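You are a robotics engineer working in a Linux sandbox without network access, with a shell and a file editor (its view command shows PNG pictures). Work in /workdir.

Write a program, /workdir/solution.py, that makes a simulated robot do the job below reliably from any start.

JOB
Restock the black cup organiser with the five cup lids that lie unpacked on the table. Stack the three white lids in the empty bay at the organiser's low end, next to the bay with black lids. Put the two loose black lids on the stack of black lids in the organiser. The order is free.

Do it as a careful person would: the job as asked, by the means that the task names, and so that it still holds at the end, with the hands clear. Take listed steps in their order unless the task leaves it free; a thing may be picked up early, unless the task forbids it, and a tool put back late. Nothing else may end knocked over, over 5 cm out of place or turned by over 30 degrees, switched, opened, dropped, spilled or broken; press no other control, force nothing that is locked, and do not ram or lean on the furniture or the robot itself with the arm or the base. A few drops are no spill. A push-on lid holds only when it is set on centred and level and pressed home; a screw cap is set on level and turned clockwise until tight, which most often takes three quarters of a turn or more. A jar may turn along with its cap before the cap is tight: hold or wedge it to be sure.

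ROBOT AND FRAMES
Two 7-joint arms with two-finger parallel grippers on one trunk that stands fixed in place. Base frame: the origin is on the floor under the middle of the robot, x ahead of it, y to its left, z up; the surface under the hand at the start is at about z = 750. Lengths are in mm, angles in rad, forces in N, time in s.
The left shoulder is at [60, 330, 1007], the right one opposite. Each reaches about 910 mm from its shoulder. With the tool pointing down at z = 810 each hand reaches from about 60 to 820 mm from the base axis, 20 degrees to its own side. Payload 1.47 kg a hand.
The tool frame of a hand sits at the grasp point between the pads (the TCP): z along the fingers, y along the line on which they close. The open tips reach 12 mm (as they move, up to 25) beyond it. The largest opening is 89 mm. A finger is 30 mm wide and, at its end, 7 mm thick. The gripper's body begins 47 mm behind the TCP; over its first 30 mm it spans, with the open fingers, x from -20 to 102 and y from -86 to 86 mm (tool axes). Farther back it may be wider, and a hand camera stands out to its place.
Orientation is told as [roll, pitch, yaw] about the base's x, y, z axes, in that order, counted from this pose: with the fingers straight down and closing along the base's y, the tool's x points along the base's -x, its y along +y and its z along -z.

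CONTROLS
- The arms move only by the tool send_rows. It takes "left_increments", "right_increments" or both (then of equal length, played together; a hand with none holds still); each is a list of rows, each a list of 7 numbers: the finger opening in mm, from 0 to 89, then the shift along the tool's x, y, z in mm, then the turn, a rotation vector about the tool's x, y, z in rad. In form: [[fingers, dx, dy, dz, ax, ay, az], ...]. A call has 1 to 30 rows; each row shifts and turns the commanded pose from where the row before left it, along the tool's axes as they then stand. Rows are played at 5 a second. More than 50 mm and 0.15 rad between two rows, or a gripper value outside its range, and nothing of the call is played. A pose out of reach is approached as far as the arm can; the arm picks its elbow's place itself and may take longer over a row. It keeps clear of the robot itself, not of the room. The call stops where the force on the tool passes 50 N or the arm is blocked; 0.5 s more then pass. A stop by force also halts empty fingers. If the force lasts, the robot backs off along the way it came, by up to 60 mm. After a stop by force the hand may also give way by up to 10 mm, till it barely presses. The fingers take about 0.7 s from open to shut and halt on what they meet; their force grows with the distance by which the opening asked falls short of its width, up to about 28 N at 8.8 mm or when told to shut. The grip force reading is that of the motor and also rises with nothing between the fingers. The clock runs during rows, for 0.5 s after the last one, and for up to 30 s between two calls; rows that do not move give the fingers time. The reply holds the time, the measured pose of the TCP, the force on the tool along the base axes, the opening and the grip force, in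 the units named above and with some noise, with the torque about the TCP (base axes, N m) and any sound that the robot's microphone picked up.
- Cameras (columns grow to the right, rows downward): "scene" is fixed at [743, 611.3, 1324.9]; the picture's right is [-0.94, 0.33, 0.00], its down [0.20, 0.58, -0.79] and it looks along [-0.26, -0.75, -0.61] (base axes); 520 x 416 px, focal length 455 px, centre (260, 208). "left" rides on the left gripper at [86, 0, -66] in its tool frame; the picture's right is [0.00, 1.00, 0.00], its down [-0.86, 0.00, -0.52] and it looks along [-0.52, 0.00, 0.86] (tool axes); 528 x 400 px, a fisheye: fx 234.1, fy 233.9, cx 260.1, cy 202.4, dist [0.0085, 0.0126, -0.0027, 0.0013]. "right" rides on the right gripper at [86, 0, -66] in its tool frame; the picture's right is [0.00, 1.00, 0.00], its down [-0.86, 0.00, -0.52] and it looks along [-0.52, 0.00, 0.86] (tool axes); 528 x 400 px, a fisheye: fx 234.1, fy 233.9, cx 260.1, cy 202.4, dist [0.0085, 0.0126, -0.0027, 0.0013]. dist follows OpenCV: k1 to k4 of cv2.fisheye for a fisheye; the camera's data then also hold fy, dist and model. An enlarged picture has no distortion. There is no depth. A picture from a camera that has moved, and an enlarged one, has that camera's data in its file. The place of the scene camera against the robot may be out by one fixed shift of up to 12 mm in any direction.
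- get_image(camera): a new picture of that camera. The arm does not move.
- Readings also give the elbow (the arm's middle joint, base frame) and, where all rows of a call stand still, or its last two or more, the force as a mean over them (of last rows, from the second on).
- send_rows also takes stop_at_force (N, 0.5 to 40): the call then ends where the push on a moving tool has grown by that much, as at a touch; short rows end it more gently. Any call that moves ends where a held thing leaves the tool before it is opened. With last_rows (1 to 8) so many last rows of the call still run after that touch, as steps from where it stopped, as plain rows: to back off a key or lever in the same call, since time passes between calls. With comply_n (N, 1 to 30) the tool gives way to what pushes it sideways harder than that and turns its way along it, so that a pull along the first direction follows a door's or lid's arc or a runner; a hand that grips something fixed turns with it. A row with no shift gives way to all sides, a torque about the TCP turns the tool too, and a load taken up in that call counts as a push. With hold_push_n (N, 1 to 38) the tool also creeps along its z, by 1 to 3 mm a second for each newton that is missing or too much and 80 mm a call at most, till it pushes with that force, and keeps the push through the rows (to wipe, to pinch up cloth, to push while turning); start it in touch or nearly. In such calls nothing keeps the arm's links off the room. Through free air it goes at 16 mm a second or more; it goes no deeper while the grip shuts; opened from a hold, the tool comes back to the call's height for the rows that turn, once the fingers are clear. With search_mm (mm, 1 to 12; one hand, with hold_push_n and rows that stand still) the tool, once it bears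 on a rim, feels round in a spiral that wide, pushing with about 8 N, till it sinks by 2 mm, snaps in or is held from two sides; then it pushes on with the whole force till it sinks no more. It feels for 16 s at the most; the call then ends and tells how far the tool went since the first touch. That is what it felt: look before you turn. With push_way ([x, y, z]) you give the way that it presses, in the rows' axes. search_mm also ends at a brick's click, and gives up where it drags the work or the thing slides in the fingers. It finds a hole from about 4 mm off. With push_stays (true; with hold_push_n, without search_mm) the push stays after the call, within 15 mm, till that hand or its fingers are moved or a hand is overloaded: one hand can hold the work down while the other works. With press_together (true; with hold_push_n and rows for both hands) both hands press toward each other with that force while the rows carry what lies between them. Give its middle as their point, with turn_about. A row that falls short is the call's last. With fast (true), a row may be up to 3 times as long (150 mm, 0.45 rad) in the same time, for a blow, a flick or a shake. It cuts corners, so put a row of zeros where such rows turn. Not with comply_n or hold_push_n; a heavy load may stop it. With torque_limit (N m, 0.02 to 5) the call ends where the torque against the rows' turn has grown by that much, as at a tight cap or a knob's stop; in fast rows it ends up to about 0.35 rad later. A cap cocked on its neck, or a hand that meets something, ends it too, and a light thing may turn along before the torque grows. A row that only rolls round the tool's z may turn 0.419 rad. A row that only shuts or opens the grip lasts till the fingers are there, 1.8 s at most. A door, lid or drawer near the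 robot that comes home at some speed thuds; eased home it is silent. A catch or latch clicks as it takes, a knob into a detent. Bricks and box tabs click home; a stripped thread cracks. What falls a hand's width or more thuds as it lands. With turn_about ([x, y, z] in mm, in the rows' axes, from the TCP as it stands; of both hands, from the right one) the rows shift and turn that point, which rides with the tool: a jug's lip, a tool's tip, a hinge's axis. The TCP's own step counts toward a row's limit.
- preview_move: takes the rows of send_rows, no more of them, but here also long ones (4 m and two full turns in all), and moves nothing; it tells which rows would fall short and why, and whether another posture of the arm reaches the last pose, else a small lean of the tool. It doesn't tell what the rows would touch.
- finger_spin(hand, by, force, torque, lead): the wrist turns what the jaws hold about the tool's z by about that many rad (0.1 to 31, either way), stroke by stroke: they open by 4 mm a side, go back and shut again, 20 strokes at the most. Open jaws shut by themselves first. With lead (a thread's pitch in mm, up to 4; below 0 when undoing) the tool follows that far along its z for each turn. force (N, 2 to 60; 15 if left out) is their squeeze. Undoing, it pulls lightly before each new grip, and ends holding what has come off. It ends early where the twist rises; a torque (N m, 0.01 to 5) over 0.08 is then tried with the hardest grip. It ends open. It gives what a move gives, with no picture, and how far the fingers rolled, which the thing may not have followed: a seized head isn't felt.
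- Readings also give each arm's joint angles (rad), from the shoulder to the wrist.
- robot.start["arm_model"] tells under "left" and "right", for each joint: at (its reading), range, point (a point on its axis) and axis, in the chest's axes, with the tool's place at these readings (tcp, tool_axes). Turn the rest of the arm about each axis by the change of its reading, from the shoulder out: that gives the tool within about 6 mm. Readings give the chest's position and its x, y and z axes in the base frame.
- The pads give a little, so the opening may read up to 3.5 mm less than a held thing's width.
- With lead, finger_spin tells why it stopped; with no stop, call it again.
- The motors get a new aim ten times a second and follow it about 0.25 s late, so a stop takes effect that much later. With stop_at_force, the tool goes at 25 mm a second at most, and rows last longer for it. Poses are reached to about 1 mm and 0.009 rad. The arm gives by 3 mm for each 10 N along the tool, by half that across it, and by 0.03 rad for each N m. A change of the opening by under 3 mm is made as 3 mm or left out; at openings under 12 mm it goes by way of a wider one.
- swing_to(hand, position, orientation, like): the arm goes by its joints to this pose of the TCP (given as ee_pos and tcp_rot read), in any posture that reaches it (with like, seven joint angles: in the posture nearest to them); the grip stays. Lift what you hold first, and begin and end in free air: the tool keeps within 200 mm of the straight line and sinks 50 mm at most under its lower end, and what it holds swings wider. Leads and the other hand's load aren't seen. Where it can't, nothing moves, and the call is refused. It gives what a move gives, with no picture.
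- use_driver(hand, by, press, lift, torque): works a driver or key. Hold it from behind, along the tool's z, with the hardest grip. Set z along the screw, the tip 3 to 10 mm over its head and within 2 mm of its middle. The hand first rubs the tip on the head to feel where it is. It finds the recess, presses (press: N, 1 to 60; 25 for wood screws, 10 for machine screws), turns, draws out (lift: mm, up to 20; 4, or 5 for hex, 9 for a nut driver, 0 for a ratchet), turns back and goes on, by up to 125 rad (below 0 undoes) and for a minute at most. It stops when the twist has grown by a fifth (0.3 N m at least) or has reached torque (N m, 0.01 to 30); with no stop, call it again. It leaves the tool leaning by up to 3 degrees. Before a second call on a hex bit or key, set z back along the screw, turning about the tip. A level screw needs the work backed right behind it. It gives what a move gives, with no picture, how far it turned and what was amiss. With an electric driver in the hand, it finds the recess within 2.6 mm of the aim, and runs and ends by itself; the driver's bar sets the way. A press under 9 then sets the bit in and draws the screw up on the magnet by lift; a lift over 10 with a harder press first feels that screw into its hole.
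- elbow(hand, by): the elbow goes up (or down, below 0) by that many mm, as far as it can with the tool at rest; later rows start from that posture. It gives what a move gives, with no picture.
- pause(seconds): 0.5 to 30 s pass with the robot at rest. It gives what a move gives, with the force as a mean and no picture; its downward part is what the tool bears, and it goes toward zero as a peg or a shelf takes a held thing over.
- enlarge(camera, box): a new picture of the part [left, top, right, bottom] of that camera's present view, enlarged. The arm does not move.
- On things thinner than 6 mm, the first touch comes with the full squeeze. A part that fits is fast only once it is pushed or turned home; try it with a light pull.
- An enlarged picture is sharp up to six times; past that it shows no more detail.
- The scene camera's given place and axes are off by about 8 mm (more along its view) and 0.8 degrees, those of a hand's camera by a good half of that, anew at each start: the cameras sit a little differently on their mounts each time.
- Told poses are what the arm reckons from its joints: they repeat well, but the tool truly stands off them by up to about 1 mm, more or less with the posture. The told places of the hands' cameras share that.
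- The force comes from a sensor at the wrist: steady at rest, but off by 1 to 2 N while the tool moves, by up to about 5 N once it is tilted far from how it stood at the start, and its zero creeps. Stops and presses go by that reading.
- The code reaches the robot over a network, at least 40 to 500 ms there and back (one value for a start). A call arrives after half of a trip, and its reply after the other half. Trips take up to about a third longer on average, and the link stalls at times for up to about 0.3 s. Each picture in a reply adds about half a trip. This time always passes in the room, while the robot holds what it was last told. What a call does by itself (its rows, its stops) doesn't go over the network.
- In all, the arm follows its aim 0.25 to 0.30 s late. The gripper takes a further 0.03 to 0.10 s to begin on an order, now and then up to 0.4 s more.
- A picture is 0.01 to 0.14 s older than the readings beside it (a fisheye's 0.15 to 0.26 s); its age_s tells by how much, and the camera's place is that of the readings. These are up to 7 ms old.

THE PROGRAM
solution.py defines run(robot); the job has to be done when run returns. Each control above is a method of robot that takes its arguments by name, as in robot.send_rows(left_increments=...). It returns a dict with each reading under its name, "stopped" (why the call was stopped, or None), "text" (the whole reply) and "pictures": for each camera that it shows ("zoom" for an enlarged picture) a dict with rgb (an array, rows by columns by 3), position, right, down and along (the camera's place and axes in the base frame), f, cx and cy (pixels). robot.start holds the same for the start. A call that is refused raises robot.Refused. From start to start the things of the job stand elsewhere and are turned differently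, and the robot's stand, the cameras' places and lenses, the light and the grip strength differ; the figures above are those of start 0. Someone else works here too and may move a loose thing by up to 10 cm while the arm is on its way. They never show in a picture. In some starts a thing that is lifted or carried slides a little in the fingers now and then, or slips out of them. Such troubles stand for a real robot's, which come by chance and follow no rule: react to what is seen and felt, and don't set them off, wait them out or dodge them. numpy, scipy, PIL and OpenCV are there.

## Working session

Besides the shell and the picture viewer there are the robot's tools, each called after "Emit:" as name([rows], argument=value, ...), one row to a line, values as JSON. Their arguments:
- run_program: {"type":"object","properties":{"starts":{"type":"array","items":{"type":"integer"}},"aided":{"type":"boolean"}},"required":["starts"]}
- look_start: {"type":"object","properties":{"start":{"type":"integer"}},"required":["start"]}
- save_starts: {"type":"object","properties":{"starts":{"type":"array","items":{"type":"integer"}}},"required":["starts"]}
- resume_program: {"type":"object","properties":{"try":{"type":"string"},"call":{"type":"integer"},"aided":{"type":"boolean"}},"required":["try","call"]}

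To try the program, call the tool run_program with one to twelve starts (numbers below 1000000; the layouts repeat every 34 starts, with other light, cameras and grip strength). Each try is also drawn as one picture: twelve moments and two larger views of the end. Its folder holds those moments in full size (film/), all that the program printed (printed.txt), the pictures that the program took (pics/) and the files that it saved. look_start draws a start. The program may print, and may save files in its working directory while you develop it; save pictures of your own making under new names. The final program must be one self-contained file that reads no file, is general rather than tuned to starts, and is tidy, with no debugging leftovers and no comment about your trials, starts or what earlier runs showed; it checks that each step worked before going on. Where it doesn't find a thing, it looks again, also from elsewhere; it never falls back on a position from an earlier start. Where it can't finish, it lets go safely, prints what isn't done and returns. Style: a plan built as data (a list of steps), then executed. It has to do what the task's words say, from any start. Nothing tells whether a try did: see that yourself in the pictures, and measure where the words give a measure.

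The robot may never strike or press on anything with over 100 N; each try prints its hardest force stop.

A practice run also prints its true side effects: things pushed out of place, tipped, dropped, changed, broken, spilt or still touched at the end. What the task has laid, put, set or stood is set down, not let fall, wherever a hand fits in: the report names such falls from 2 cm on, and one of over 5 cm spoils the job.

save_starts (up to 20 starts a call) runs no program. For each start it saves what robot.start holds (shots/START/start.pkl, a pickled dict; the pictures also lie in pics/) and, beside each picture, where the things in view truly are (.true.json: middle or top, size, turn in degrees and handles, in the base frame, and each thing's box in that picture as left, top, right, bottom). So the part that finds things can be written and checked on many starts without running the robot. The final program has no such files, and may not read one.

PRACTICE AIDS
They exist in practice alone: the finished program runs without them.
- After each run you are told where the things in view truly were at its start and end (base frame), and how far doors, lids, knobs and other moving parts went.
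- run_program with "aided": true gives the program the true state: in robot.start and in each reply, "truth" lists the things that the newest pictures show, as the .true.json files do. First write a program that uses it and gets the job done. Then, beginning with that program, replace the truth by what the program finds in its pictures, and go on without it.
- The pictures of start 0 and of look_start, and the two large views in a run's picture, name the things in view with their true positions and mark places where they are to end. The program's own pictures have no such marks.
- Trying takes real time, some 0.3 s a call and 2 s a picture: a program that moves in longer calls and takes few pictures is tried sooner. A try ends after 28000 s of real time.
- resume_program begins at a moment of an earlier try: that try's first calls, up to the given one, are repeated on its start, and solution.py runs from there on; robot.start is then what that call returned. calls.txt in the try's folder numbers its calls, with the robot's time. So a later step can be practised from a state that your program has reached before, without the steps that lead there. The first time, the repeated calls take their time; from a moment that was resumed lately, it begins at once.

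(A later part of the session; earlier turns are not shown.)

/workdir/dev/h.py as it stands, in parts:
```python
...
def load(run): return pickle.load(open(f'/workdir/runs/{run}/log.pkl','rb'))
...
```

```bash
cd /workdir; cat dev/p2.py | sed -n 1,330p
```

```text
# ---------------------------------------------------------------- the hands

class Trouble(Exception):
    """Something didn't go as intended."""


@dataclass
class Pose:
    """Where a hand's tip is. `pitch` leans the tool about the fingers' closing line, `tilt` leans all of that."""
    tip: np.ndarray
    yaw: float
    pitch: float = 0.0
    tilt: tuple = (0.0, 0.0)

    def axes(self):
        return tipped(self.tilt) @ Rotation.from_euler("yz", [-self.pitch, self.yaw]).as_matrix() @ DOWN

    def at(self, z):
        return replace(self, tip=at_height(self.tip, z))

    def moved(self, shift):
        return replace(self, tip=self.tip + shift)

    def toward(self, other, share):
        return Pose(*((1 - share) * np.array(a) + share * np.array(b)
                      for a, b in zip(vars(self).values(), vars(other).values())))


class Hand:
    def __init__(self, robot, side):
        self.robot, self.side, self.sign = robot, side, 1 if side == "left" else -1
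        self.state = robot.start
        self.shoulder = np.add(robot.start["chest position"], robot.start["arm_model"][side]["point"][0])
        self.opening, self.pitch = OPEN, 0.0
        self.mount = np.zeros(6)
        self.load = None  # the lid that the fingers were closed on

    def read(self, name):
        return self.state[f"{self.side}_{name}"]

    def frame(self):
        return np.array(self.read("ee_pos")), Rotation.from_euler("xyz", self.read("tcp_rot")).as_matrix() @ DOWN

    def bearing(self, point):
        return np.arctan2(point[1] - self.shoulder[1], point[0] - self.shoulder[0])

    def here(self):
        """The measured pose; the last joint tells how many whole turns its yaw holds."""
        tcp, tool = self.frame()
        upright = tool @ DOWN @ turn([0.0, self.pitch, 0.0])
        tilt = upright[:2, 2] / np.sinc(np.arccos(min(upright[2, 2], 1.0)) / np.pi)
        yaw = Rotation.from_matrix(tipped(tilt).T @ upright).as_rotvec()[2]
        rough = self.bearing(tcp) + self.sign * (self.read("joint angles")[6] + np.pi)
        return Pose(tcp + TIP * tool[:, 2], rough + (yaw - rough + np.pi) % (2 * np.pi) - np.pi, self.pitch, tilt)

    def yaws(self, point):
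        """The yaws that the wrist can take at that point."""
        return self.bearing(point) + self.sign * np.arange(0.35, 6.0, 0.05)

    def reaches(self, pose):
        axis = pose.axes()[:, 2]
        arm = self.shoulder - pose.tip + WRIST_BACK * axis
        return np.hypot(length(np.cross(arm, axis)) - WRIST_OUT, arm @ axis) <= ARM_LENGTH

    def leaning(self, pose):
        """The pose, leant back toward the shoulder as far as it takes to reach it."""
        back = -heading(self.bearing(pose.tip))
        while not self.reaches(pose) and length(pose.tilt) < 0.8:
            pose = replace(pose, tilt=pose.tilt + 0.004 * back)
        return pose

    def rows_to(self, goal, step):
        start, goal = self.here(), self.leaning(goal)
        count = 1 + int(max(length(goal.tip - start.tip) / step, abs(goal.yaw - start.yaw) / 0.12))
        while True:
            rows, (tcp, tool) = [], self.frame()
            for share in np.arange(1, count + 1) / count:
                pose = self.leaning(start.toward(goal, share))
                axes = pose.axes()
                place = pose.tip - TIP * axes[:, 2]
                rows.append([self.opening, *(place - tcp) @ tool, *Rotation.from_matrix(tool.T @ axes).as_rotvec()])
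                tcp, tool = place, axes
            if all(length(row[1:4]) < 49 and length(row[4:]) < 0.148 for row in rows):
                return rows
            count += 1 + count // 5

    def play(self, rows, **options):
        """Play rows; True if they ended at the touch that was asked for."""
        for first in range(0, len(rows), 30):
            self.state = self.robot.send_rows(**{f"{self.side}_increments": rows[first:first + 30]}, **options)
            reason = self.state["stopped"]
            if reason and options and "as was asked" in reason:
                return True
            if reason:
                raise Trouble(f"the {self.side} arm was stopped: {reason}")
        return False

    def rest(self, count):
        return [[self.opening, 0, 0, 0, 0, 0, 0]] * count

    def move(self, goal, step=40.0):
        rows = self.rows_to(goal, step)
        self.pitch = goal.pitch
        self.play(rows + self.rest(1))
        if length(self.here().tip - goal.tip) > 10:
            raise Trouble(f"the {self.side} arm fell short of {goal.tip.round()}")

    def settle(self, goal):
        """Move, then take out what is left of the error."""
        for _ in range(4):
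            self.move(goal, 25.0)
            if length(self.here().tip - goal.tip) < 0.6 and length(self.here().tilt - self.leaning(goal).tilt) < 0.008:
                return

    def feel(self, goal, step):
        """Move slowly until something is touched; gives how much of the way was left."""
        self.play(self.rows_to(goal, step) + self.rest(1), stop_at_force=2.5)
        return length(self.here().tip - goal.tip)

    def twist(self):
        """How far the upper arm has rolled; the further, the nearer the shoulder comes to its stops."""
        return abs(self.read("joint angles")[2])

    def untwist(self):
        """Take the posture with the elbow on top; the tool has to be in free air."""
        pose = self.here()
        bearing = self.bearing(pose.tip)
        like = [-self.sign * bearing, 0.0, 0.0, 2.0, 0.0, 1.2, self.sign * (pose.yaw - bearing) - np.pi]
        self.state = self.robot.swing_to(hand=self.side, position=self.read("ee_pos"),
                                         orientation=self.read("tcp_rot"), like=like)

    def set_fingers(self, opening):
        self.opening = opening
        self.play(self.rest(3))

    def grips(self):
        return self.read("finger_force") > 1.5

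    def look(self):
        picture = self.robot.get_image(camera=self.side)["pictures"][self.side]
        return View(picture, *self.frame(), self.read("opening"), self.mount)


# ---------------------------------------------------------------- choosing grips

def hand_points():
    """Points on the outside of a hand that has just let go, from its tip in the tool's axes."""
    lines = [[(width * x, y * (LOOSE / 2 + out), -height) for width, out, height in edge]
             for edge in FINGER_EDGES for x in (-1, 0, 1) for y in (-1, 1)]
    points = [part for line in lines for part in (line, along_path(line, 4.0)[0])]
    for near, far, width, low, high in BODY_BOXES:
        loop = along_path([(near, width), (far, width), (far, -width), (near, -width), (near, width)], 8.0)[0]
        points += [at_height(loop, -height) for height in np.linspace(low, high, 3)]
    return np.concatenate(points)


HAND_POINTS = hand_points()
PITCHES = np.arange(0, 0.36, 0.035)


def grip_height(pitch):
    """Where the fingertips take a lid: on its crown, with their lower corners just clear of the skirt."""
    return max(10.3, 7.6 + FINGER_HALF_WIDTH * np.sin(pitch))


def grip_pose(lid, yaw, pitch):
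    return Pose(lid.foot + lid.up() * grip_height(pitch), yaw, pitch, lid.tilt)


def room(pose, organiser, lids):
    """The least distance of a hand in that pose from the organiser and the lids; none if it meets the table."""
    points = pose.tip + HAND_POINTS @ pose.axes().T
    gaps = [organiser.clearance(points) if points[:, 2].min() > TABLE + 5 else 0.0]
    for lid in lids:
        height = points[:, 2] - lid.foot[2]
        radius = np.interp(height, [5, LID_HEIGHT], [LID_RADIUS, 40])
        gaps.append(np.maximum(length(points[:, :2] - lid.foot[:2]) - radius, height - LID_HEIGHT).min())
    return min(gaps)


def grips_on(lid, hands, pitches):
    """Every grip on the lid that one of the hands can reach."""
    for hand in hands:
        if hand.sign * lid.foot[1] > -220:
            for pose in (grip_pose(lid, yaw, pitch) for pitch in pitches for yaw in hand.yaws(lid.foot)):
                if hand.reaches(pose) and hand.reaches(pose.moved([0, 0, 15])):
                    yield hand, pose


# ---------------------------------------------------------------- the job

@dataclass
class Stack:
    """What is known of the lids in a bay."""
    stock: int = None  # how many it held at first; those are left alone
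    count: int = None  # how many it held when it was last found in order
    top: Lid = None  # the top lid then
    floor: float = None  # the height of the bay's floor, by the first touch
    stand: tuple = None  # the hand and pose that measure it, alike each time
    checked: bool = False  # found in order since a lid was last lifted

    @staticmethod
    def measure(height):
        """The count of lids and the floor's height that follow from the height of the top lid's foot."""
        layers = round((height - BAY_FLOOR) / NEST_PITCH)
        return layers + 1, height - NEST_PITCH * layers

    def nests(self, lid, height):
        """Whether the top lid, seen so and felt at that height, sits level and right down on the others."""
        count, floor = self.measure(height)
        if self.stock is None or count <= self.stock:
            return True
        askew = abs(floor - (self.floor or floor)) / ASKEW_HEIGHT + length(lid.tilt) / ASKEW_TILT[lid.colour]
        return count <= self.count + 1 and askew < 1


class Restocker:
    def __init__(self, robot):
        self.hands = {side: Hand(robot, side) for side in ("left", "right")}
        self.organiser = None
        self.lids = []  # the loose lids, as last seen
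        self.stacks = {"white": Stack(stock=0, count=0), "black": Stack()}
        self.shunned = []  # grips that were tried in vain

    # Moving about

    def park(self, hand):
        parking = Pose(np.array([PARKING[0], hand.sign * PARKING[1], LOOKOUT_Z]), hand.sign * 1.1)
        if length(hand.here().tip - parking.tip) > 20:
            self.route(hand, parking, CRUISE_Z)
        if hand.twist() > 0.5:
            hand.untwist()

    def park_both(self):
        for hand in self.hands.values():
            self.park(hand)

    def travel(self, hand, goal, height=CRUISE_Z):
        """Go to the goal by way of the free room in front of the organiser; the other hand makes way first."""
        for other in self.hands.values():
            if other is not hand or (hand.load is None and hand.twist() > 1.1):
                self.park(other)
        self.route(hand, goal, height)

    def route(self, hand, goal, height):
        start = replace(hand.here(), tilt=(0.0, 0.0))
        start, end = (pose.at(max(pose.tip[2], height)) for pose in (start, goal))
        way = [start, end, goal]
        if self.organiser is None:
            way[0] = start.at(max(start.tip[2], LOOKOUT_Z))
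        elif min(start.tip[2], end.tip[2]) < LOOKOUT_Z - 5:
            way[1:1] = [replace(pose, tip=self.organiser.in_front(pose.tip)) for pose in (start, end)]
        for pose in way:
            here = hand.here()
            if length(pose.tip - here.tip) > 3 or abs(pose.yaw - here.yaw) + abs(pose.pitch - here.pitch) > 0.02:
                hand.move(pose)

    # Looking

    def look_from(self, hand, lookout):
        tip = np.array([lookout[0], hand.sign * lookout[1], LOOKOUT_Z])
        self.travel(hand, Pose(tip, hand.bearing(tip) + hand.sign * 0.5))
        return hand.look()

    def note_lids(self, view):
        """Add what the view shows to the loose lids; gives those that it shows."""
        seen = [lid for lid in sight_lids(view) if not self.organiser.covers(lid.foot)]
        self.lids = seen + [old for old in self.lids if all(length((old.foot - lid.foot)[:2]) > 50 for lid in seen)]
        return seen

    def forget(self, lid):
        self.lids = [other for other in self.lids if length((other.foot - lid.foot)[:2]) > 50]

    def missing(self, colour):
        """How many lids of that colour are still to be put away."""
        stack = self.stacks[colour]
        return WANTED[colour] if stack.count is None else max(0, stack.stock + WANTED[colour] - stack.count)

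    def loose(self, colour):
        """The likeliest loose lids of that colour, no more than are still to be put away."""
        lids = sorted((lid for lid in self.lids if lid.colour == colour), key=lambda lid: -lid.match)
        return lids[:self.missing(colour)]

    def accounted(self, colour):
        return len(self.loose(colour)) == self.missing(colour)

    def survey(self, colour, lookouts):
        """Look over the table until all lids of that colour that are still to be put away are known; True if so."""
        for hand in sorted(self.hands.values(), key=lambda hand: abs(hand.here().tip[1])):
            for lookout in lookouts:
                if not self.accounted(colour):
                    self.note_lids(self.look_from(hand, lookout))
        return self.accounted(colour)

    def find_organiser(self, hand):
        views = []
        for lookout in LOOKOUTS + MORE_LOOKOUTS:
            views.append(self.look_from(hand, lookout))
            fit = search_organiser(views)
            if len(views) >= len(LOOKOUTS) and fit.match > 0.5:
                self.organiser = Organiser(fit.values)
                for stack in self.stacks.values():
                    stack.top, stack.stand, stack.checked = None, None, False
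                return views
        raise Trouble("the organiser was not found")

    def track_organiser(self, hand, views):
        fit = fit_organiser(views, self.organiser)
        if fit.match < 0.42:
            self.find_organiser(hand)
            raise Trouble("the organiser was not where it had been")
        self.organiser = Organiser(fit.values)

    def calibrate(self, side):
        """Find the organiser and the lids, and measure the hand's camera by viewing a white lid from many sides."""
        hand = self.hands[side]
        views = self.find_organiser(hand)
        for view in views:
            self.note_lids(view)
        if not self.loose("white") and not self.survey("white", LOOKOUTS + MORE_LOOKOUTS):
            raise Trouble("no white lid was in sight")
        lid = min(self.loose("white"), key=lambda lid: length(lid.foot[:2] - [470, hand.sign * 60]))
        for x, y, z, yaw in ((0, 0, 850, 0.7), (0, 0, 850, 2.0), (0, 0, 850, 3.3), (-50, 90, 850, 3.3),
                             (-110, 0, 850, 3.3), (-50, -90, 850, 3.3), (0, 0, 950, 3.3)):
            tip = self.organiser.in_front(at_height(lid.foot[:2] + [x, y], z))
            self.travel(hand, Pose(tip, hand.bearing(lid.foot) + hand.sign * yaw))
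            views.append(hand.look())
        for _ in range(2):  # the second round sees the lids better
```

```bash
cd /workdir; cat dev/p2.py | sed -n 330,650p; cat dev/shim.py; cat dev/lg.sh; cat dev/h.py
```

```text
        for _ in range(2):  # the second round sees the lids better
            mount, misses = fit_mount(views)
        if (misses < 0.8).sum() < 7:
            raise Trouble(f"the {side} camera's views don't agree")
        hand.mount = mount
        self.organiser = Organiser(fit_view_by_view(views, self.organiser).values)
        self.track_organiser(hand, views)
        for view in views:
            self.note_lids(view)

    # Working at a bay

    def middle(self, colour):
        return self.organiser.to_base([*BAYS[colour], 0.0])

    def next_seat(self, colour):
        """Where the next lid of that colour is to lie; the notch stands in for a stack not yet counted."""
        stack = self.stacks[colour]
        z = NOTCHES[colour][2] if stack.count is None else BAY_FLOOR + NEST_PITCH * stack.count
        return Lid(colour, at_height(self.middle(colour) if stack.top is None else stack.top.foot, z))

    def placing_grip(self, colour):
        """The hand and pose that leave most room for the fingers in the bay, with little lean."""
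        options = [(hand, pose) for hand, pose in grips_on(self.next_seat(colour), self.hands.values(), PITCHES)
                   if np.cos(pose.yaw - self.organiser.place[2]) > 0.35]
        if not options:
            raise Trouble(f"the {colour} lids' bay is out of reach")
        return max(options, key=lambda grip: min(room(grip[1], self.organiser, []), 8.0) - 4 * grip[1].pitch)

    def view_bay(self, hand, pose, colour, places):
        """Pictures of a bay from places of the tip, given from the front wall's middle in the organiser's axes."""
        poses = [replace(pose, tip=self.organiser.to_base([x, BAYS[colour][1] + y, z])) for x, y, z in places]
        self.travel(hand, poses[0])
        views = []
        for pose in poses:
            hand.opening = LOOSE
            hand.move(pose)
            views.append(hand.look())
        self.track_organiser(hand, views)
        return views

    def touch(self, hand, pose, lid, slide_to=None):
        """Put the shut fingers on a lid in a bay, and slide it if asked; gives the height of its foot."""
        above = LID_FACE + SHUT_REACH * np.cos(pose.pitch) + FINGER_HALF_WIDTH * np.sin(pose.pitch)
        pose = replace(pose, tip=lid.foot + [0, 0, above])
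        hand.opening = SHUT
        hand.move(pose.at(CRUISE_Z + 10))
        hand.move(pose.moved([0, 0, 22]), 20.0)
        hand.feel(pose.moved([0, 0, -10]), 1.5)
        pose = pose.at(hand.here().tip[2])
        if slide_to is not None:
            hand.move(pose.moved([0, 0, -0.8]))
            hand.move(pose.moved(at_height(slide_to - lid.foot, -0.8)), 3.0)
        hand.move(hand.here().at(CRUISE_Z), 20.0)
        return pose.tip[2] - above

    def inspect(self, colour):
        """Find the top lid in a bay by sight and count the stack by touch; True if it is level and nested."""
        stack = self.stacks[colour]
        hand, pose = stack.stand = stack.stand or self.placing_grip(colour)
        aside = 60 * heading(pose.yaw - self.organiser.place[2])
        views = self.view_bay(hand, pose, colour, [(56, 0, max(835, pose.tip[2] + 60)), (56 + aside[0], aside[1], 895)])
        top = top_in_bay(views, self.organiser, colour)
        if top.match < 0.35:
            return stack.count == 0
        height = self.touch(hand, pose, top)
        if abs(height - top.foot[2]) > 8 or not stack.nests(top, height):
            return False
        stack.count, floor = stack.measure(height)
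        stack.floor = stack.floor or floor
        if stack.stock is None:
            stack.stock = stack.count
        top = Lid(colour, at_height(top.foot, BAY_FLOOR + NEST_PITCH * (stack.count - 1)))
        stack.top = top = fit_lid(views, top, "bay", (6, FIXED, FIXED))
        cramped = room(self.placing_grip(colour)[1], self.organiser, []) < 2.5
        if self.missing(colour) and cramped and length((top.foot - self.middle(colour))[:2]) > 5:
            self.touch(hand, pose, top, self.middle(colour))
            raise Trouble(f"the {colour} stack had to be moved off the wall")
        return True

    def sweep_in(self, hand, colour):
        """Push a lid that rests on the front wall into the bay, with shut fingers through the notch."""
        over_stack = self.next_seat(colour).foot[2] - NEST_PITCH + LID_HEIGHT < NOTCHES[colour][2]
        end = np.add(NOTCHES[colour], [(24 if over_stack else 7) - FINGER_HALF_WIDTH, 0, SHUT_REACH + 5])
        end = Pose(self.organiser.to_base(end), self.organiser.place[2])
        start = end.moved(-70 * self.organiser.axes[:, 0])
        self.travel(hand, start.at(CRUISE_Z))
        hand.opening = SHUT
        hand.move(start, 15.0)
        hand.feel(end, 4.0)
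        hand.move(start)

    def rescue(self, colour):
        """Put right a lid that has come to rest on the bay's front wall or askew on the stack; False if none has."""
        stack = self.stacks[colour]
        hand, pose = stack.stand or self.placing_grip(colour)
        views = self.view_bay(hand, pose, colour, [(-60, 0, 870), (-10, 60, 880), (-10, -60, 880), (56, 0, 870)])
        lid, top = lid_on_wall(views, self.organiser, colour), top_in_bay(views, self.organiser, colour)
        if lid.match < 0.4 or (lid.match <= top.match and length(lid.foot - top.foot) < 30):
            lid = top
        depth = self.organiser.to_local(lid.foot)[0]
        may_nest = depth > 0 and lid.foot[2] < self.next_seat(colour).foot[2] + 9
        if lid.match < 0.4 or (may_nest and stack.nests(lid, self.touch(hand, pose, lid))):
            return False
        stack.checked = False
        grip = self.picking_grip(lid, self.hands.values(), PITCHES)
        if grip is not None:
            hand, pose = grip
            self.travel(hand, pose.at(CRUISE_Z + 20).moved(at_height(40 * lid.up(), 0.0)))
            hand.opening = OPEN
            hand.move(pose.moved(40 * lid.up()), 20.0)
            self.grasp(hand, lid, pose, CRUISE_Z)
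            self.set_aside(hand)
            return True
        self.shunned.clear()
        if depth <= 0:
            raise Trouble(f"no hand gets at the {colour} lid that leans on the organiser")
        if depth < 48:
            self.sweep_in(hand, colour)
        else:
            self.touch(hand, pose, lid, self.middle(colour))  # there the fingers find room round it
        return True

    # Handling a lid

    def picking_grip(self, lid, hands, pitches, liked_yaw=None):
        """The hand and pose that take the lid clear of all else, or None."""
        others = [other for other in self.lids if 50 < length((other.foot - lid.foot)[:2]) < 200]

        def merit(grip):
            hand, pose = grip
            turning = pose.yaw - (hand.bearing(lid.foot) + hand.sign if liked_yaw is None else liked_yaw)
            lean = np.arccos(min(1.0, -pose.axes()[2, 2]))
            return min(room(pose, self.organiser, others), 15.0) - 25 * max(pose.pitch, lean) - abs(turning)

        options = [(hand, pose) for hand, pose in grips_on(lid, hands, pitches)
                   if not any(length(pose.tip - bad.tip) < 8 and abs(np.sin(pose.yaw - bad.yaw)) < 0.5
                              for bad in self.shunned) and room(pose, self.organiser, others) > 2.5]
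        return max(options, key=merit, default=None)

    def centre_over(self, hand, lid, pose):
        """Hover over the lid and measure it again; gives it and the grip on it."""
        self.travel(hand, pose.at(HOVER_Z))
        view = hand.look()
        self.forget(lid)
        seen = [other for other in self.note_lids(view) if other.colour == lid.colour]
        found = min(seen, key=lambda other: length(other.foot - lid.foot), default=None)
        if found is None or length((found.foot - lid.foot)[:2]) > 15:
            raise Trouble(f"the {lid.colour} lid is not where it was")
        found = fit_lid([view], replace(found, foot=at_height(found.foot, TABLE)), "table", (10, FIXED, FIXED))
        return found, grip_pose(found, pose.yaw, pose.pitch)

    def pick(self, hand, lid, pose):
        """Take a lid from the table, after a last look from close by."""
        hand.opening = OPEN
        lid, pose = self.centre_over(hand, lid, pose)
        hand.move(pose.moved([0, 0, 15]), 25.0)
        close_up = fit_lid([hand.look()], lid, "table", (10, 3, 0.05))
        if close_up.match < 0.3 or length((close_up.foot - lid.foot)[:2]) > 5:
            raise Trouble(f"the {lid.colour} lid has moved")
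        self.grasp(hand, lid, pose, CARRY_Z)

    def grasp(self, hand, lid, pose, height):
        """Put the open fingers round the lid's crown, close them gently and lift it to that height."""
        self.shunned.append(pose)
        hand.settle(pose.moved(15 * lid.up()))
        if hand.feel(pose, 2.5) > 2.5:
            hand.move(pose.moved(30 * lid.up()), 15.0)
            raise Trouble("the fingers met something beside the lid")
        for squeeze in (0, 3):
            hand.set_fingers(GRIP - 0.9 * (grip_height(pose.pitch) - grip_height(0)) - squeeze)
            if hand.read("finger_force") > 3:
                hand.load, self.shunned = lid, []
                self.forget(lid)
                for stack in self.stacks.values():
                    stack.checked = False
                hand.move(pose.at(height), 15.0)
                return
        raise Trouble("the fingers closed on nothing")

    def check_load(self, hand):
        """See how the lid sits in the fingers; gives its foot from the tip."""
        view, pose = hand.look(), hand.here()
        axes, due = tipped(pose.tilt), np.array([0, 0, -grip_height(pose.pitch)])
        lid = fit_lid([view], Lid(hand.load.colour, pose.tip + axes @ due, pose.tilt), "air", (4, 2, 0.1))
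        offset = (lid.foot - pose.tip) @ axes
        if not hand.grips() or lid.match < 0.3:
            raise Trouble("the lid is not in the fingers as it should be")
        if length((offset - due)[:2]) > 4 or length(lid.tilt - pose.tilt) > 0.08:
            raise Trouble("the lid has shifted in the fingers")
        return (offset + due) / 2  # the picture and the grip's aim are about equally good

    def lower(self, hand, pose, early):
        """Lower the lid until it rests, which it may do at most `early` above the pose, and let go."""
        if hand.feel(pose.moved([0, 0, 13]), 4.0) < 2.5:
            hand.settle(pose.moved([0, 0, 13]))
            hand.feel(pose.moved([0, 0, -5]), 1.5)
        if hand.here().tip[2] > pose.tip[2] + early:
            raise Trouble("the lid met something on its way down")
        hand.set_fingers(LOOSE)
        hand.load = None
        hand.move(pose.moved([0, 0, 40]), 12.0)

    def set_aside(self, hand):
        """Set the held lid down on a free spot in front of the organiser, where either hand gets at it."""
        spots = self.organiser.to_base(at_height(grid(np.arange(-120, -330, -20), np.arange(-120, 121, 20)), TABLE))
        liked = np.array([500, 0, TABLE])
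        spot = max(spots.reshape(-1, 3), key=lambda spot: min([130, *(length(spot - lid.foot) for lid in self.lids)])
                   - 0.05 * length(spot - liked))
        lid = Lid(hand.load.colour, spot, match=1.0)
        yaws = hand.yaws(spot)
        pose = grip_pose(lid, np.clip(hand.here().yaw, yaws.min(), yaws.max()), hand.pitch)
        self.travel(hand, pose.at(CARRY_Z), CARRY_Z)
        self.lower(hand, pose, 25.0)
        self.lids.append(lid)
        return lid

    def stow(self, hand, pose):
        """Carry the held lid over the front wall into its bay and set it down there."""
        seat = self.next_seat(hand.load.colour).foot
        z = max(WALL_TOP, seat[2] - NEST_PITCH + LID_HEIGHT) + 10 + grip_height(pose.pitch)
        self.travel(hand, replace(pose, tip=self.organiser.in_front(at_height(seat, z))), CARRY_Z)
        pose = replace(pose, tip=seat - self.check_load(hand))
        hand.move(pose.at(z), 48.0)
        self.lower(hand, pose, 8.0)

    def fetch(self, colour):
        """Put one loose lid on its stack; if the hand that works there can't take it, by way of a free spot."""
        if not self.loose(colour):
            raise Trouble(f"no loose {colour} lid was found")
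        hand, placing = self.placing_grip(colour)
        lid = min(self.loose(colour), key=lambda lid: length(lid.foot - self.organiser.in_front(placing.tip)))
        lid = Lid(colour, at_height(lid.foot, TABLE))
        grip = self.picking_grip(lid, [hand], [placing.pitch], placing.yaw)
        if grip is None:
            grip = self.picking_grip(lid, self.hands.values(), np.arange(0, 0.56, 0.05))
            if grip is None:
                self.shunned.clear()
                raise Trouble(f"no hand gets at the {colour} lid at {lid.foot[:2].round()}")
            self.pick(grip[0], lid, grip[1])
            lid = self.set_aside(grip[0])
            grip = self.picking_grip(lid, [hand], [placing.pitch], placing.yaw)
            if grip is None:
                raise Trouble(f"there is no room to take the {colour} lid")
        self.pick(hand, lid, grip[1])
        self.stow(hand, placing)

    def fill(self, colour):
        """Put the loose lids of that colour away, and see the stack grow with each."""
        stack = self.stacks[colour]
        for _ in range(2 * WANTED[colour] + 2):
            if not stack.checked and not self.inspect(colour):
                if not self.rescue(colour):
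                    stack.stand = None
                    raise Trouble(f"the {colour} stack is not in order")
                continue
            stack.checked = True
            if not self.missing(colour):
                return
            if self.survey(colour, LOOKOUTS) or not self.rescue(colour):
                self.survey(colour, MORE_LOOKOUTS)
                self.fetch(colour)
        raise Trouble(f"the {colour} stack doesn't grow")

    def recover(self):
        """Get the hands empty after trouble."""
        for hand in self.hands.values():
            if hand.load is not None and hand.grips():
                if self.organiser.covers(hand.here().tip):
                    hand.move(hand.here().at(CRUISE_Z), 12.0)
                self.set_aside(hand)
            hand.load = None
            if SHUT < hand.opening < LOOSE:
                hand.set_fingers(LOOSE)


@dataclass
class Step:
    name: str
    action: object
    arguments: tuple = ()
    attempts: int = 4
    vital: bool = False  # the steps after it can't do without it


PLAN = [
    Step("bring the arms into their working posture", Restocker.park_both, vital=True),
    Step("measure the right camera", Restocker.calibrate, ("right",), vital=True),
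    Step("measure the left camera", Restocker.calibrate, ("left",), vital=True),
    Step("stack the white lids", Restocker.fill, ("white",), attempts=25),
    Step("stack the black lids", Restocker.fill, ("black",), attempts=25),
    Step("check the white stack again", Restocker.fill, ("white",)),
]
LAST_STEP = Step("take the hands away", Restocker.park_both)


def attempt(robot, job, step):
    """Do a step, starting over with empty hands after each trouble; True if it worked."""
    for _ in range(step.attempts):
        try:
            job.recover()
            step.action(job, *step.arguments)
            return True
        except (Trouble, robot.Refused) as trouble:
            print(f"{step.name}: {trouble}")
    return False


def run(robot):
    job, undone = Restocker(robot), []
    for step in PLAN:
        if any(failed.vital for failed in undone) or not attempt(robot, job, step):
            undone.append(step)
    if not attempt(robot, job, LAST_STEP):
        undone.append(LAST_STEP)
    print("Not done: " + "; ".join(step.name for step in undone) if undone else "All five lids are stacked.")


# ======== development shim
import pickle, traceback, time as _time
np.set_printoptions(precision=1, suppress=True, linewidth=200)
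_LOG, _TXT, _S = [], [], {'truth': None, 'clock': 0, 'tag': '', 'calls': 0, 'fit': Lid('white', np.zeros(3))}
def _say(*a): _TXT.append('%4.0f #%d ' % (_S['clock'], _S['calls']) + ' '.join(('%.2f' % x) if isinstance(x, float) else str(x) for x in a))
def _true(p):
    T = [t for t in (_S['truth'] or []) if t['name'] == 'cup lid']
    if not T: return np.full(3, np.nan), -1
    t = min(T, key=lambda t: length(np.array(t['centre']) - [0, 0, 8.5] - p)); return np.array(t['centre']) - [0, 0, 8.5], t['tilt']
class _Proxy:
    def __init__(s, r): s.r = r; s.start = r.start; s.Refused = r.Refused
    def get_image(s, camera):
        x = s.r.get_image(camera=camera); _S['truth'] = x.get('truth'); _S['calls'] += 1; return x
    def swing_to(s, **k):
        x = s.r.swing_to(**k); _S['clock'] = x['clock']; _S['calls'] += 1; _say('   swing', k['hand'], np.array(x[k['hand'] + '_joint angles'])); return x
    def send_rows(s, **k):
        x = s.r.send_rows(**k); _S['clock'] = x['clock']; _S['calls'] += 1
        extra = [l for l in x['text'].split('\n') if not l.startswith(('left', 'right', 'chest', 'clock', 'truth', 'stopped'))]
        h = 'left' if 'left_increments' in k else 'right'
        extra += [l for l in x['text'].split('\n') if 'out of reach' in l]
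        _S['jmax'] = np.maximum(_S.get('jmax', 0), np.abs(x[h + '_joint angles']))
        if (x['stopped'] and not (_S['tag'] == 'touch' and 'as was asked' in x['stopped'])) or extra: _say('   stop', h, x[h + '_ee_pos'], x[h + '_contact_force'], ('touch' if 'as was asked' in (x['stopped'] or '') else (x['stopped'] or '')[15:75]), str(extra)[:200] if extra else '')
        return x
def _wrap(cls, name, after=None, before=None):
    f = getattr(cls, name)
    def g(*a, **k):
        old = _S['tag']
        if cls is Restocker: _S['tag'] = name
        if before: before(*a)
        try: r = f(*a, **k)
        except Trouble as e:
            if not getattr(e, 'said', 0): _say('TROUBLE in', name, e); e.said = 1
            raise
        finally: _S['tag'] = old
        if after: after(r, *a)
        return r
    setattr(cls, name, g)
    for st in PLAN:
        if st.action is f: st.action = g
def _look(v, h): _LOG.append(dict(tag=_S['tag'], side=h.side, pic=v.picture, truth=_S['truth'], mount=h.mount, call=_S['calls'], pitch=h.pitch, state={k: x for k, x in h.state.items() if k.startswith(h.side)}))
_wrap(Hand, 'look', _look)
_wrap(Hand, 'set_fingers', lambda r, h, o: _say('   fingers', float(o), h.read('opening'), h.read('finger_force'), 'tip', h.here().tip, 'closeup', float(_S['fit'].match), _S['fit'].foot - h.here().tip) if 0 < o < 85 else None)
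_wrap(Restocker, 'calibrate', lambda r, j, s: _say('cal', s, j.hands[s].mount * [57, 57, 57, 1, 1, 1], 'org', j.organiser.place * [1, 1, 57], [(l.colour[0], l.foot.round().astype(int).tolist(), round(float(l.match), 2)) for l in j.lids]))
_wrap(Restocker, 'centre_over', lambda r, j, h, l, p: _say('  centre i%d' % (len(_LOG) - 1), 'step', (r[0].foot - l.foot)[:2], 'err', (r[0].foot - _true(r[0].foot)[0])[:2], float(r[0].match)))
_wrap(Restocker, 'pick', before=lambda j, h, l, p: _say('pick', h.side, l.colour, l.foot, 'yaw', float(p.yaw), 'pitch', float(p.pitch), 'room', float(room(p, j.organiser, []))))
def _load(r, j, h):
    p = h.here(); t, tilt = _true(p.tip); _say('  load i%d' % (len(_LOG) - 1), (_S['fit'].foot - p.tip) @ tipped(p.tilt), 'true', (t - p.tip) @ tipped(p.tilt), 'tilt', tilt, 'fit', (np.array(_S['fit'].tilt) - p.tilt) * 57, float(_S['fit'].match), 'lean', p.tilt * 57, h.read('opening'), h.read('finger_force'))
_wrap(Restocker, 'check_load', _load)
_fit_lid = fit_lid
def fit_lid(*a, **k):
    _S['fit'] = _fit_lid(*a, **k); return _S['fit']
def _insp(r, j, c):
    t = j.stacks[c].top
    _say('inspect i%d' % (len(_LOG) - 1), c, 'org', j.organiser.place * [1, 1, 57], r, 'n', j.stacks[c].count, *((t.foot, np.array(t.tilt) * 57, float(t.match), 'err', t.foot - _true(t.foot)[0], 'tilt', _true(t.foot)[1]) if t else ('empty',)))
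_wrap(Restocker, 'inspect', _insp)
_wrap(Restocker, 'lower', before=lambda j, h, p, e: _say('  lower', h.side, p.tip, 'yaw', float(p.yaw), 'pitch', float(p.pitch), 'room', float(room(p, j.organiser, []))))
def _sv0(j, c, lo): _S['n0'] = len(_LOG)
_wrap(Restocker, 'survey', lambda r, j, c, lo: _say('survey', r, len(_LOG) - _S['n0'], [(l.colour[0], l.foot.round().astype(int).tolist(), round(float(l.match), 2)) for l in j.lids]) if len(_LOG) > _S['n0'] else None, _sv0)
_wrap(Restocker, 'touch', lambda r, j, h, p, l, *a: _say('  touch %.1f' % r, 'seen %.1f' % l.foot[2], 'true', _true(l.foot)[0][2], 'tilt', np.array(l.tilt) * 57, float(l.match), 'pitch', float(p.pitch), *a))
_wrap(Restocker, 'rescue', lambda r, j, c, *a: _say('rescue', c, r))
_wrap(Restocker, 'sweep_in', lambda r, j, h, c: _say('  swept'))
_wrap(Restocker, 'grasp', before=lambda j, h, l, p, z: _say('  grasp stray', h.side, 'yaw', float(p.yaw), 'pitch', float(p.pitch), 'room', float(room(p, j.organiser, []))) if z > 820 else None)
_lid_on_wall = lid_on_wall
def lid_on_wall(v, o, c):
    l = _lid_on_wall(v, o, c); c = l.foot + 8.5 * l.up() - [0, 0, 8.5]; _say('  wall i%d' % (len(_LOG) - 1), o.to_local(l.foot), np.array(l.tilt) * 57, float(l.match), 'err', c - _true(c)[0], _true(c)[1]); return l
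for _n in ('fill', 'recover'): _wrap(Restocker, _n)
_run = run
def run(robot):
    t0 = _time.time()
    try: _run(_Proxy(robot))
    except Exception: _say(traceback.format_exc()); print(traceback.format_exc()[-250:])
    finally:
        _say('end; real', _time.time() - t0, 'jmax', _S.get('jmax'))
        pickle.dump(_LOG, open('log.pkl', 'wb')); open('log.txt', 'w').write('\n'.join(_TXT) + '\n')
#!/bin/bash
# condensed log of stack events
for r in "$@"; do echo "== $r"; grep -E "INJECT|grasp stray|swept|TROUBLE|touch [0-9]|inspect i|Trace" /workdir/runs/$r/log.txt | python3 -c "
import sys,re
t=''
for l in sys.stdin:
    w=l.split(); n=lambda s:[float(x) for x in re.findall(r'-?\d+\.?\d*',s)]
    if w[2]=='touch':
        if t: print(t,end='; ')
        v=n(l[l.index('touch'):]); t='%s t%.1f(%.0f,%.0f)'%(w[0],v[0],v[3],v[4])+(' DRAG' if len(v)>7 else '')
    elif w[2]=='inspect':
        r=re.search(r'(True|False) n (\w+)',l); print(t or w[0],w[4][0],r[1][0]+r[2],'tl'+w[-1] if r[1]=='True' and w[-1]!='empty' else '',end='; '); t=''
    else:
        if t: print(t,end='; '); t=''
        print(w[0],re.sub(r'the (left|right) arm was stopped.*left the to.*','SLIP',' '.join(w[2:])).replace('TROUBLE in ','!').replace('grasp stray','GRASP')[:52],end='; ')
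print()"; done
import pickle,time,numpy as np,cv2
from scipy.spatial.transform import Rotation
import importlib,os
S=importlib.import_module(os.environ.get('SOL','sol'))
np.set_printoptions(precision=1,suppress=True,linewidth=220)
def from_log(l,m=np.zeros(6)):
    h=l['side'];st=l['state']
    tcp=np.array(st[h+'_ee_pos']);R=Rotation.from_euler('xyz',st[h+'_tcp_rot']).as_matrix()@S.DOWN
    v=S.View(l['pic'],tcp,R,st[h+'_opening'],m); v.tcp=tcp; v.tool=R; return v
def load(run): return pickle.load(open(f'/workdir/runs/{run}/log.pkl','rb'))
RUNS=['008_start1','008_start2','008_start4','008_start5','008_start8','008_start23']
def overlay(v,curves,centre,half=100,scale=3,curves2=()):
    px=v.project(np.array(centre,float)); x0,y0=int(px[0])-half,int(px[1])-half
    im=cv2.copyMakeBorder(v.picture['rgb'],300,300,300,300,0)[y0+300:y0+300+2*half,x0+300:x0+300+2*half,::-1]
    im=cv2.resize(im,None,fx=scale,fy=scale,interpolation=cv2.INTER_CUBIC).astype(np.float32)
    im=(255*np.clip(im/np.percentile(im,99.5),0,1)**.8).astype(np.uint8)
    for cs,col in ((curves,(0,0,255)),(curves2,(0,255,0))):
      for c in cs:
        P=v.project(c.points)[np.broadcast_to(c.used,len(c.points))&v.sample(c.points[None])[1][0]][::2]
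        for p in P: cv2.circle(im,tuple(((p-[x0,y0]+.5)*scale-.5).round().astype(int).tolist()),1,col,-1)
    return im
def tile(ims,cols,out):
    ims=list(ims)
    while len(ims)%cols: ims.append(np.zeros_like(ims[0]))
    cv2.imwrite(out,np.vstack([np.hstack(ims[i:i+cols]) for i in range(0,len(ims),cols)]))
```

```bash
cd /workdir; cut -c1-260 runs/030_start41/log.txt | head -90
```

```text
   5 #2    swing left [-0.3 -0.1 -0.1  2.   0.   1.2 -2.5]
  10 #4    swing right [-0.4 -0.1 -0.   2.   0.   1.2 -2.5]
  32 #22 cal right [-0.2  0.3  0.1 -3.   4.6  0.8] org [640.3  58.4  -0.4] [('w', [388, 153, 750], 0.94), ('w', [396, -96, 745], 0.91), ('b', [584, -170, 751], 1.0)]
  62 #41 cal left [ 0.1  0.6  0.1 -2.1 -3.1  2. ] org [641.6  57.5   0.1] [('w', [389, 153, 745], 0.92), ('w', [399, -95, 751], 0.93), ('w', [550, 186, 751], 0.98), ('b', [681, 280, 750], 1.0), ('b', [584, -170, 751], 1.0)]
  78 #48 inspect i19 white org [640.3  57.7  -0. ] True n 0 empty
  78 #48 pick left white [550.1 185.8 750. ] yaw 0.56 pitch 0.14 room 50.94
  83 #52   centre i20 step [-0.6 -0.2] err [ 0.5 -0.4] 0.70
  91 #59    fingers 80.00 83.20 9.70 tip [549.  185.5 760.9] closeup 0.83 [  0.4   0.2 -10.8]
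  94 #62   load i22 [-0.5  0.2 -9.8] true [  0.2   1.8 -11.5] tilt 1 fit [-0.5  1.1] 0.57 lean [-0.2  0. ] 82.80 9.20
  96 #63   lower left [696.6 120.6 763.1] yaw 0.58 pitch 0.14 room 4.92
 106 #69    stop left [695.2, 119.8, 778.4] [0.4, 0.2, 0.5] touch 
 126 #83   touch 754.7 seen 752.7 true 752.50 tilt [-1.2 -0.2] 0.95 pitch 0.14
 126 #83 inspect i24 white org [640.5  58.6  -0.1] True n 1 [698.  122.3 753. ] [-0. -0.] 0.91 err [ 1.  -0.7  0.5] tilt 0
 126 #83 pick left white [389.1 153.3 750. ] yaw 0.61 pitch 0.14 room 205.16
 131 #87   centre i25 step [-0.9 -0.6] err [ 0.2 -0.3] 0.71
 141 #95    fingers 80.00 82.80 10.40 tip [388.7 152.8 760.9] closeup 0.79 [ -0.5  -0.1 -11.4]
 144 #98   load i27 [-1.2 -1.4 -9.5] true [ -0.4  -0.1 -11.3] tilt 0 fit [0.1 1.2] 0.56 lean [ 0.  -0.3] 82.80 9.60
 146 #99   lower left [698.6 123.  768.9] yaw 0.59 pitch 0.14 room 6.38
 152 #102    stop left [696.7, 122.8, 785.9] [0.7, 0.0, 0.2] touch 
 172 #116   touch 761.0 seen 758.6 true 758.50 tilt [-1.6  0.1] 0.91 pitch 0.14
 172 #116 inspect i29 white org [640.3  58.2  -0.1] True n 2 [698.7 124.3 759. ] [-0.  0.] 0.84 err [ 0.7 -0.7  0.5] tilt 0
 172 #116 pick left white [399.2 -95.  750. ] yaw 0.70 pitch 0.18 room 192.91
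 178 #120   centre i30 step [-2.5 -2.1] err [-0.3 -1.1] 0.80
 184 #125    fingers 80.00 82.80 10.00 tip [397.1 -97.9 761.5] closeup 0.70 [  0.2   1.  -11.2]
 188 #128   load i32 [ -0.9  -0.3 -10.2] true [ -0.2   0.7 -11.3] tilt 0 fit [-0.3  0.9] 0.60 lean [ 0.  -0.1] 82.80 8.90
 189 #129    stop left [673.1, 121.2, 836.8] [0.4, 0.2, 0.2] 3 (left hand): the held thing left the tool; the commanded p 
 189 #129 TROUBLE in fill the left arm was stopped: stopped in row 3 (left hand): the held thing left the tool; the commanded pose is now the measured one
 209 #143   touch 760.7 seen 758.4 true 758.50 tilt [-2.  -0.1] 0.81 pitch 0.14
 209 #143 inspect i34 white org [640.4  58.2  -0.1] True n 2 [699.4 124.4 759. ] [-0. -0.] 0.75 err [ 1.4 -0.6  0.5] tilt 0
 214 #147 survey True 1 [('w', [593, 128, 750], 0.91), ('b', [681, 280, 749], 1.0), ('b', [584, -170, 751], 1.0)]
 214 #147 pick left white [592.9 128.4 750. ] yaw 0.34 pitch 0.11 room 16.84
 220 #152   centre i36 step [-1.1 -1. ] err [-0.3 -0.7] 0.71
 229 #160    fingers 80.00 83.20 9.50 tip [592.2 127.7 761.4] closeup 0.89 [ -0.4  -0.7 -10.3]
 233 #164   load i38 [-1.1 -0.6 -9.7] true [ -0.5   0.1 -11.4] tilt 0 fit [0.1 1. ] 0.56 lean [0.2 0.1] 83.20 9.80
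 235 #165   lower left [700.  124.7 775. ] yaw 0.64 pitch 0.11 room 5.55
 243 #170    stop left [698.7, 123.5, 792.1] [0.4, 0.1, 0.5] touch 
 265 #185   touch 766.8 seen 764.9 true 764.50 tilt [-2.3 -0.3] 0.89 pitch 0.14
 265 #185 inspect i40 white org [640.3  58.3  -0.1] True n 3 [699.7 124.4 765. ] [-0. -0.] 0.75 err [ 0.7 -0.6  0.5] tilt 0
 287 #197   touch 783.3 seen 781.3 true 782.50 tilt [1.  2.8] 0.75 pitch 0.00
 287 #197 inspect i42 black org [639.9  58.2  -0.1] True n 6 [696.6 -12.6 783. ] [ 0. -0.] 0.58 err [0.6 0.4 0.5] tilt 0
 287 #197 pick right black [ 584.  -170.1  750. ] yaw -0.80 pitch 0.00 room 45.75
 293 #202   centre i43 step [ 0.5 -0.5] err [-0.5  0.4] 0.82
 300 #207    fingers 80.00 83.20 9.60 tip [ 584.6 -170.9  760.5] closeup 0.83 [  0.3   0.  -11.3]
 304 #211   load i45 [  1.3  -1.3 -12.7] true [  0.4  -0.9 -10.7] tilt 0 fit [1.7 2.3] 0.76 lean [-0.2 -0.1] 83.20 9.90
 306 #212   lower right [696.  -11.9 800.5] yaw -0.79 pitch 0.00 room 4.41
 314 #218    stop right [695.8, -11.7, 814.4] [0.4, 0.1, 0.6] touch 
 334 #232   touch 789.1 seen 787.3 true 789.50 tilt [0.2 1.2] 0.80 pitch 0.00
 334 #232 inspect i47 black org [640.1  58.2  -0.1] True n 7 [697.8 -11.8 789. ] [ 0. -0.] 0.66 err [ 0.8  0.2 -0.5] tilt 1
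 334 #232 pick left black [681.1 280.4 750. ] yaw 0.92 pitch 0.00 room 22.22
 346 #238   centre i48 step [-0.3 -0.5] err [ 0.8 -0.1] 0.93
 352 #243    fingers 80.00 83.20 9.80 tip [681.3 280.6 760.7] closeup 0.75 [ -0.4  -0.4 -10.5]
 355 #245    stop left [567.9, 251.6, 814.4] [0.2, 0.2, 0.1] 4 (left hand): the held thing left the tool; the commanded p 
 355 #245 TROUBLE in fill the left arm was stopped: stopped in row 4 (left hand): the held thing left the tool; the commanded pose is now the measured one
 378 #259   touch 789.0 seen 786.6 true 789.50 tilt [0.3 2.4] 0.78 pitch 0.00
 378 #259 inspect i51 black org [639.8  57.7   0. ] True n 7 [697.5 -11.3 789. ] [0. 0.] 0.50 err [ 0.5  0.7 -0.5] tilt 0
 393 #268 survey True 3 [('b', [654, 275, 749], 0.99), ('b', [728, -71, 732], 0.7)]
 393 #268 pick left black [653.7 275.3 750. ] yaw 0.91 pitch 0.00 room 28.26
 400 #273   centre i55 step [-0.4 -0.8] err [ 0.2 -0.5] 0.96
 406 #278    fingers 80.00 83.20 9.60 tip [653.4 274.4 761.3] closeup 0.71 [ -0.1   0.6 -11.6]
 409 #280    stop left [559.9, 247.6, 813.8] [0.4, 0.4, 0.2] 4 (left hand): the held thing left the tool; the commanded p 
 409 #280 TROUBLE in fill the left arm was stopped: stopped in row 4 (left hand): the held thing left the tool; the commanded pose is now the measured one
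 433 #293   touch 789.0 seen 788.4 true 789.50 tilt [0.5 2.4] 0.75 pitch 0.00
 433 #293 inspect i58 black org [640.1  58.4  -0.1] True n 7 [698.1 -11.8 789. ] [0. 0.] 0.70 err [ 1.1  0.2 -0.5] tilt 0
 433 #293 TROUBLE in fill no hand gets at the black lid at [728. -71.]
 433 #293 TROUBLE in fill no hand gets at the black lid at [728. -71.]
 433 #293 TROUBLE in fill no hand gets at the black lid at [728. -71.]
 433 #293 TROUBLE in fill no hand gets at the black lid at [728. -71.]
 433 #293 TROUBLE in fill no hand gets at the black lid at [728. -71.]
 433 #293 TROUBLE in fill no hand gets at the black lid at [728. -71.]
 433 #293 TROUBLE in fill no hand gets at the black lid at [728. -71.]
 433 #293 TROUBLE in fill no hand gets at the black lid at [728. -71.]
 433 #293 TROUBLE in fill no hand gets at the black lid at [728. -71.]
 433 #293 TROUBLE in fill no hand gets at the black lid at [728. -71.]
 433 #293 TROUBLE in fill no hand gets at the black lid at [728. -71.]
 433 #293 TROUBLE in fill no hand gets at the black lid at [728. -71.]
 433 #293 TROUBLE in fill no hand gets at the black lid at [728. -71.]
 433 #293 TROUBLE in fill no hand gets at the black lid at [728. -71.]
 433 #293 TROUBLE in fill no hand gets at the black lid at [728. -71.]
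 433 #293 TROUBLE in fill no hand gets at the black lid at [728. -71.]
 433 #293 TROUBLE in fill no hand gets at the black lid at [728. -71.]
 433 #293 TROUBLE in fill no hand gets at the black lid at [728. -71.]
 433 #293 TROUBLE in fill no hand gets at the black lid at [728. -71.]
 433 #293 TROUBLE in fill no hand gets at the black lid at [728. -71.]
 433 #293 TROUBLE in fill no hand gets at the black lid at [728. -71.]
 433 #293 TROUBLE in fill no hand gets at the black lid at [728. -71.]
 433 #293 TROUBLE in fill no hand gets at the black lid at [728. -71.]
 467 #306   touch 766.4 seen 765.0 true 764.50 tilt [-2.  -0.3] 0.93 pitch 0.14
 467 #306 inspect i60 white org [640.   58.   -0.1] True n 3 [699.1 124.3 765. ] [-0. -0.] 0.81 err [ 0.1 -0.7  0.5] tilt 0
 472 #308 end; real 654.29 jmax [1.  1.1 1.3 2.8 0.8 1.5 2.7]
```

```bash
cd /workdir/dev; ls ../runs | tr '\n' ' '; nproc; free -g | head -2; python - <<'E'
from h import *
L=load('030_start41'); print(len(L)); print([ (i,l['tag']) for i,l in enumerate(L)])
print(L[52]['truth'])
E
```

```text
003_start0 004_start0 005_start9 006_start9 007_start0 007_start14 008_start1 008_start2 008_start23 008_start4 008_start5 008_start8 009_start1 010_start1 011_start1 012_start1 013_start0 013_start1 014_start1 015_start1 016_start0 016_start2 016_start23 016_start4 016_start5 016_start8 017_start0 018_start2 018_start23 018_start4 018_start5 018_start8 019_start0 020_start0 021_start8 022_start5 023_start23 024_start8 025_start26 025_start27 025_start30 025_start31 026_start10 026_start14 026_start33 026_start9 027_start12 027_start13 027_start15 028_start16 028_start17 028_start19 028_start21 029_start17 029_start19 029_start20 030_start36 030_start37 030_start40 030_start41 030_start45 030_start52 030_start56 030_start58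 2
               total        used        free      shared  buff/cache   available
Mem:               3           0           3           0           0           3
61
[(0, 'calibrate'), (1, 'calibrate'), (2, 'calibrate'), (3, 'calibrate'), (4, 'calibrate'), (5, 'calibrate'), (6, 'calibrate'), (7, 'calibrate'), (8, 'calibrate'), (9, 'calibrate'), (10, 'calibrate'), (11, 'calibrate'), (12, 'calibrate'), (13, 'calibrate'), (14, 'calibrate'), (15, 'calibrate'), (16, 'calibrate'), (17, 'calibrate'), (18, 'inspect'), (19, 'inspect'), (20, 'centre_over'), (21, 'pick'), (22, 'check_load'), (23, 'inspect'), (24, 'inspect'), (25, 'centre_over'), (26, 'pick'), (27, 'check_load'), (28, 'inspect'), (29, 'inspect'), (30, 'centre_over'), (31, 'pick'), (32, 'check_load'), (33, 'inspect'), (34, 'inspect'), (35, 'survey'), (36, 'centre_over'), (37, 'pick'), (38, 'check_load'), (39, 'inspect'), (40, 'inspect'), (41, 'inspect'), (42, 'inspect'), (43, 'centre_over'), (44, 'pick'), (45, 'check_load'), (46, 'inspect'), (47, 'inspect'), (48, 'centre_over'), (49, 'pick'), (50, 'inspect'), (51, 'inspect'), (52, 'survey'), (53, 'survey'), (54, 'survey'), (55, 'centre_over'), (56, 'pick'), (57, 'inspect'), (58, 'inspect'), (59, 'inspect'), (60, 'inspect')]
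[{'name': 'cup lid', 'centre': [699.0, 125.0, 761.0], 'size': [95.0, 95.0, 17.0], 'yaw': -68.0, 'tilt': 0, 'foot_top_z': [753.0, 770.0]}, {'name': 'front left organiser bay', 'top': [696.0, 113.0, 753.0], 'size': [136.0, 104.0], 'yaw': -90.0}, {'name': 'cup lid', 'centre': [699.0, 125.0, 767.0], 'size': [95.0, 95.0, 17.0], 'yaw': 22.0, 'tilt': 0, 'foot_top_z': [759.0, 776.0]}, {'name': 'cup lid', 'centre': [699.0, 125.0, 773.0], 'size': [95.0, 95.0, 17.0], 'yaw': 87.0, 'tilt': 0, 'foot_top_z': [765.0, 782.0]}, {'name': 'cup lid', 'centre': [697.0, -12.0, 798.0], 'size': [95.0, 95.0, 17.0], 'yaw': -179.0, 'tilt': 0, 'foot_top_z': [789.0, 806.0]}, {'name': 'front right organiser bay', 'top': [696.0, -13.0, 753.0], 'size': [104.0, 104.0], 'yaw': -90.0}, {'name': 'cup lid', 'centre': [653.0, 275.0, 758.0], 'size': [95.0, 95.0, 17.0], 'yaw': -91.0, 'tilt': 0, 'foot_top_z': [750.0, 767.0]}, {'name': 'cup lid', 'centre': [697.0, -12.0, 773.0], 'size': [95.0, 95.0, 17.0], 'yaw': -150.0, 'tilt': 0, 'foot_top_z': [765.0, 782.0]}, {'name': 'cup lid', 'centre': [697.0, -12.0, 779.0], 'size': [95.0, 95.0, 17.0], 'yaw': -60.0, 'tilt': 0, 'foot_top_z': [771.0, 788.0]}, {'name': 'cup lid', 'centre': [697.0, -12.0, 785.0], 'size': [95.0, 95.0, 17.0], 'yaw': 30.0, 'tilt': 0, 'foot_top_z': [777.0, 794.0]}, {'name': 'cup lid', 'centre': [697.0, -12.0, 791.0], 'size': [95.0, 95.0, 17.0], 'yaw': 120.0, 'tilt': 0, 'foot_top_z': [783.0, 800.0]}, {'name': 'plastic bag', 'centre': [480.0, 448.0, 765.0], 'corners': [[631.0, 403.0, 776.0], [605.0, 544.0, 772.0], [323.0, 490.0, 771.0], [350.0, 350.0, 773.0]], 'top_z': 785.0}, {'name': 'wooden tray', 'centre': [478.0, 436.0, 758.0], 'size': [180.0, 280.0, 16.0], 'yaw': -89.0, 'tilt': 0, 'foot_top_z': [750.0, 766.0]}, {'name': 'paper cup', 'centre': [876.0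, -13.0, 923.0], 'size': [90.0, 90.0, 130.0], 'yaw': 112.0, 'tilt': 180, 'foot_top_z': [858.0, 988.0]}, {'name': 'paper cup', 'centre': [876.0, -13.0, 907.0], 'size': [90.0, 90.0, 130.0], 'yaw': 157.0, 'tilt': 180, 'foot_top_z': [842.0, 972.0]}, {'name': 'paper cup', 'centre': [876.0, -13.0, 892.0], 'size': [90.0, 90.0, 130.0], 'yaw': -158.0, 'tilt': 180, 'foot_top_z': [827.0, 957.0]}]
```

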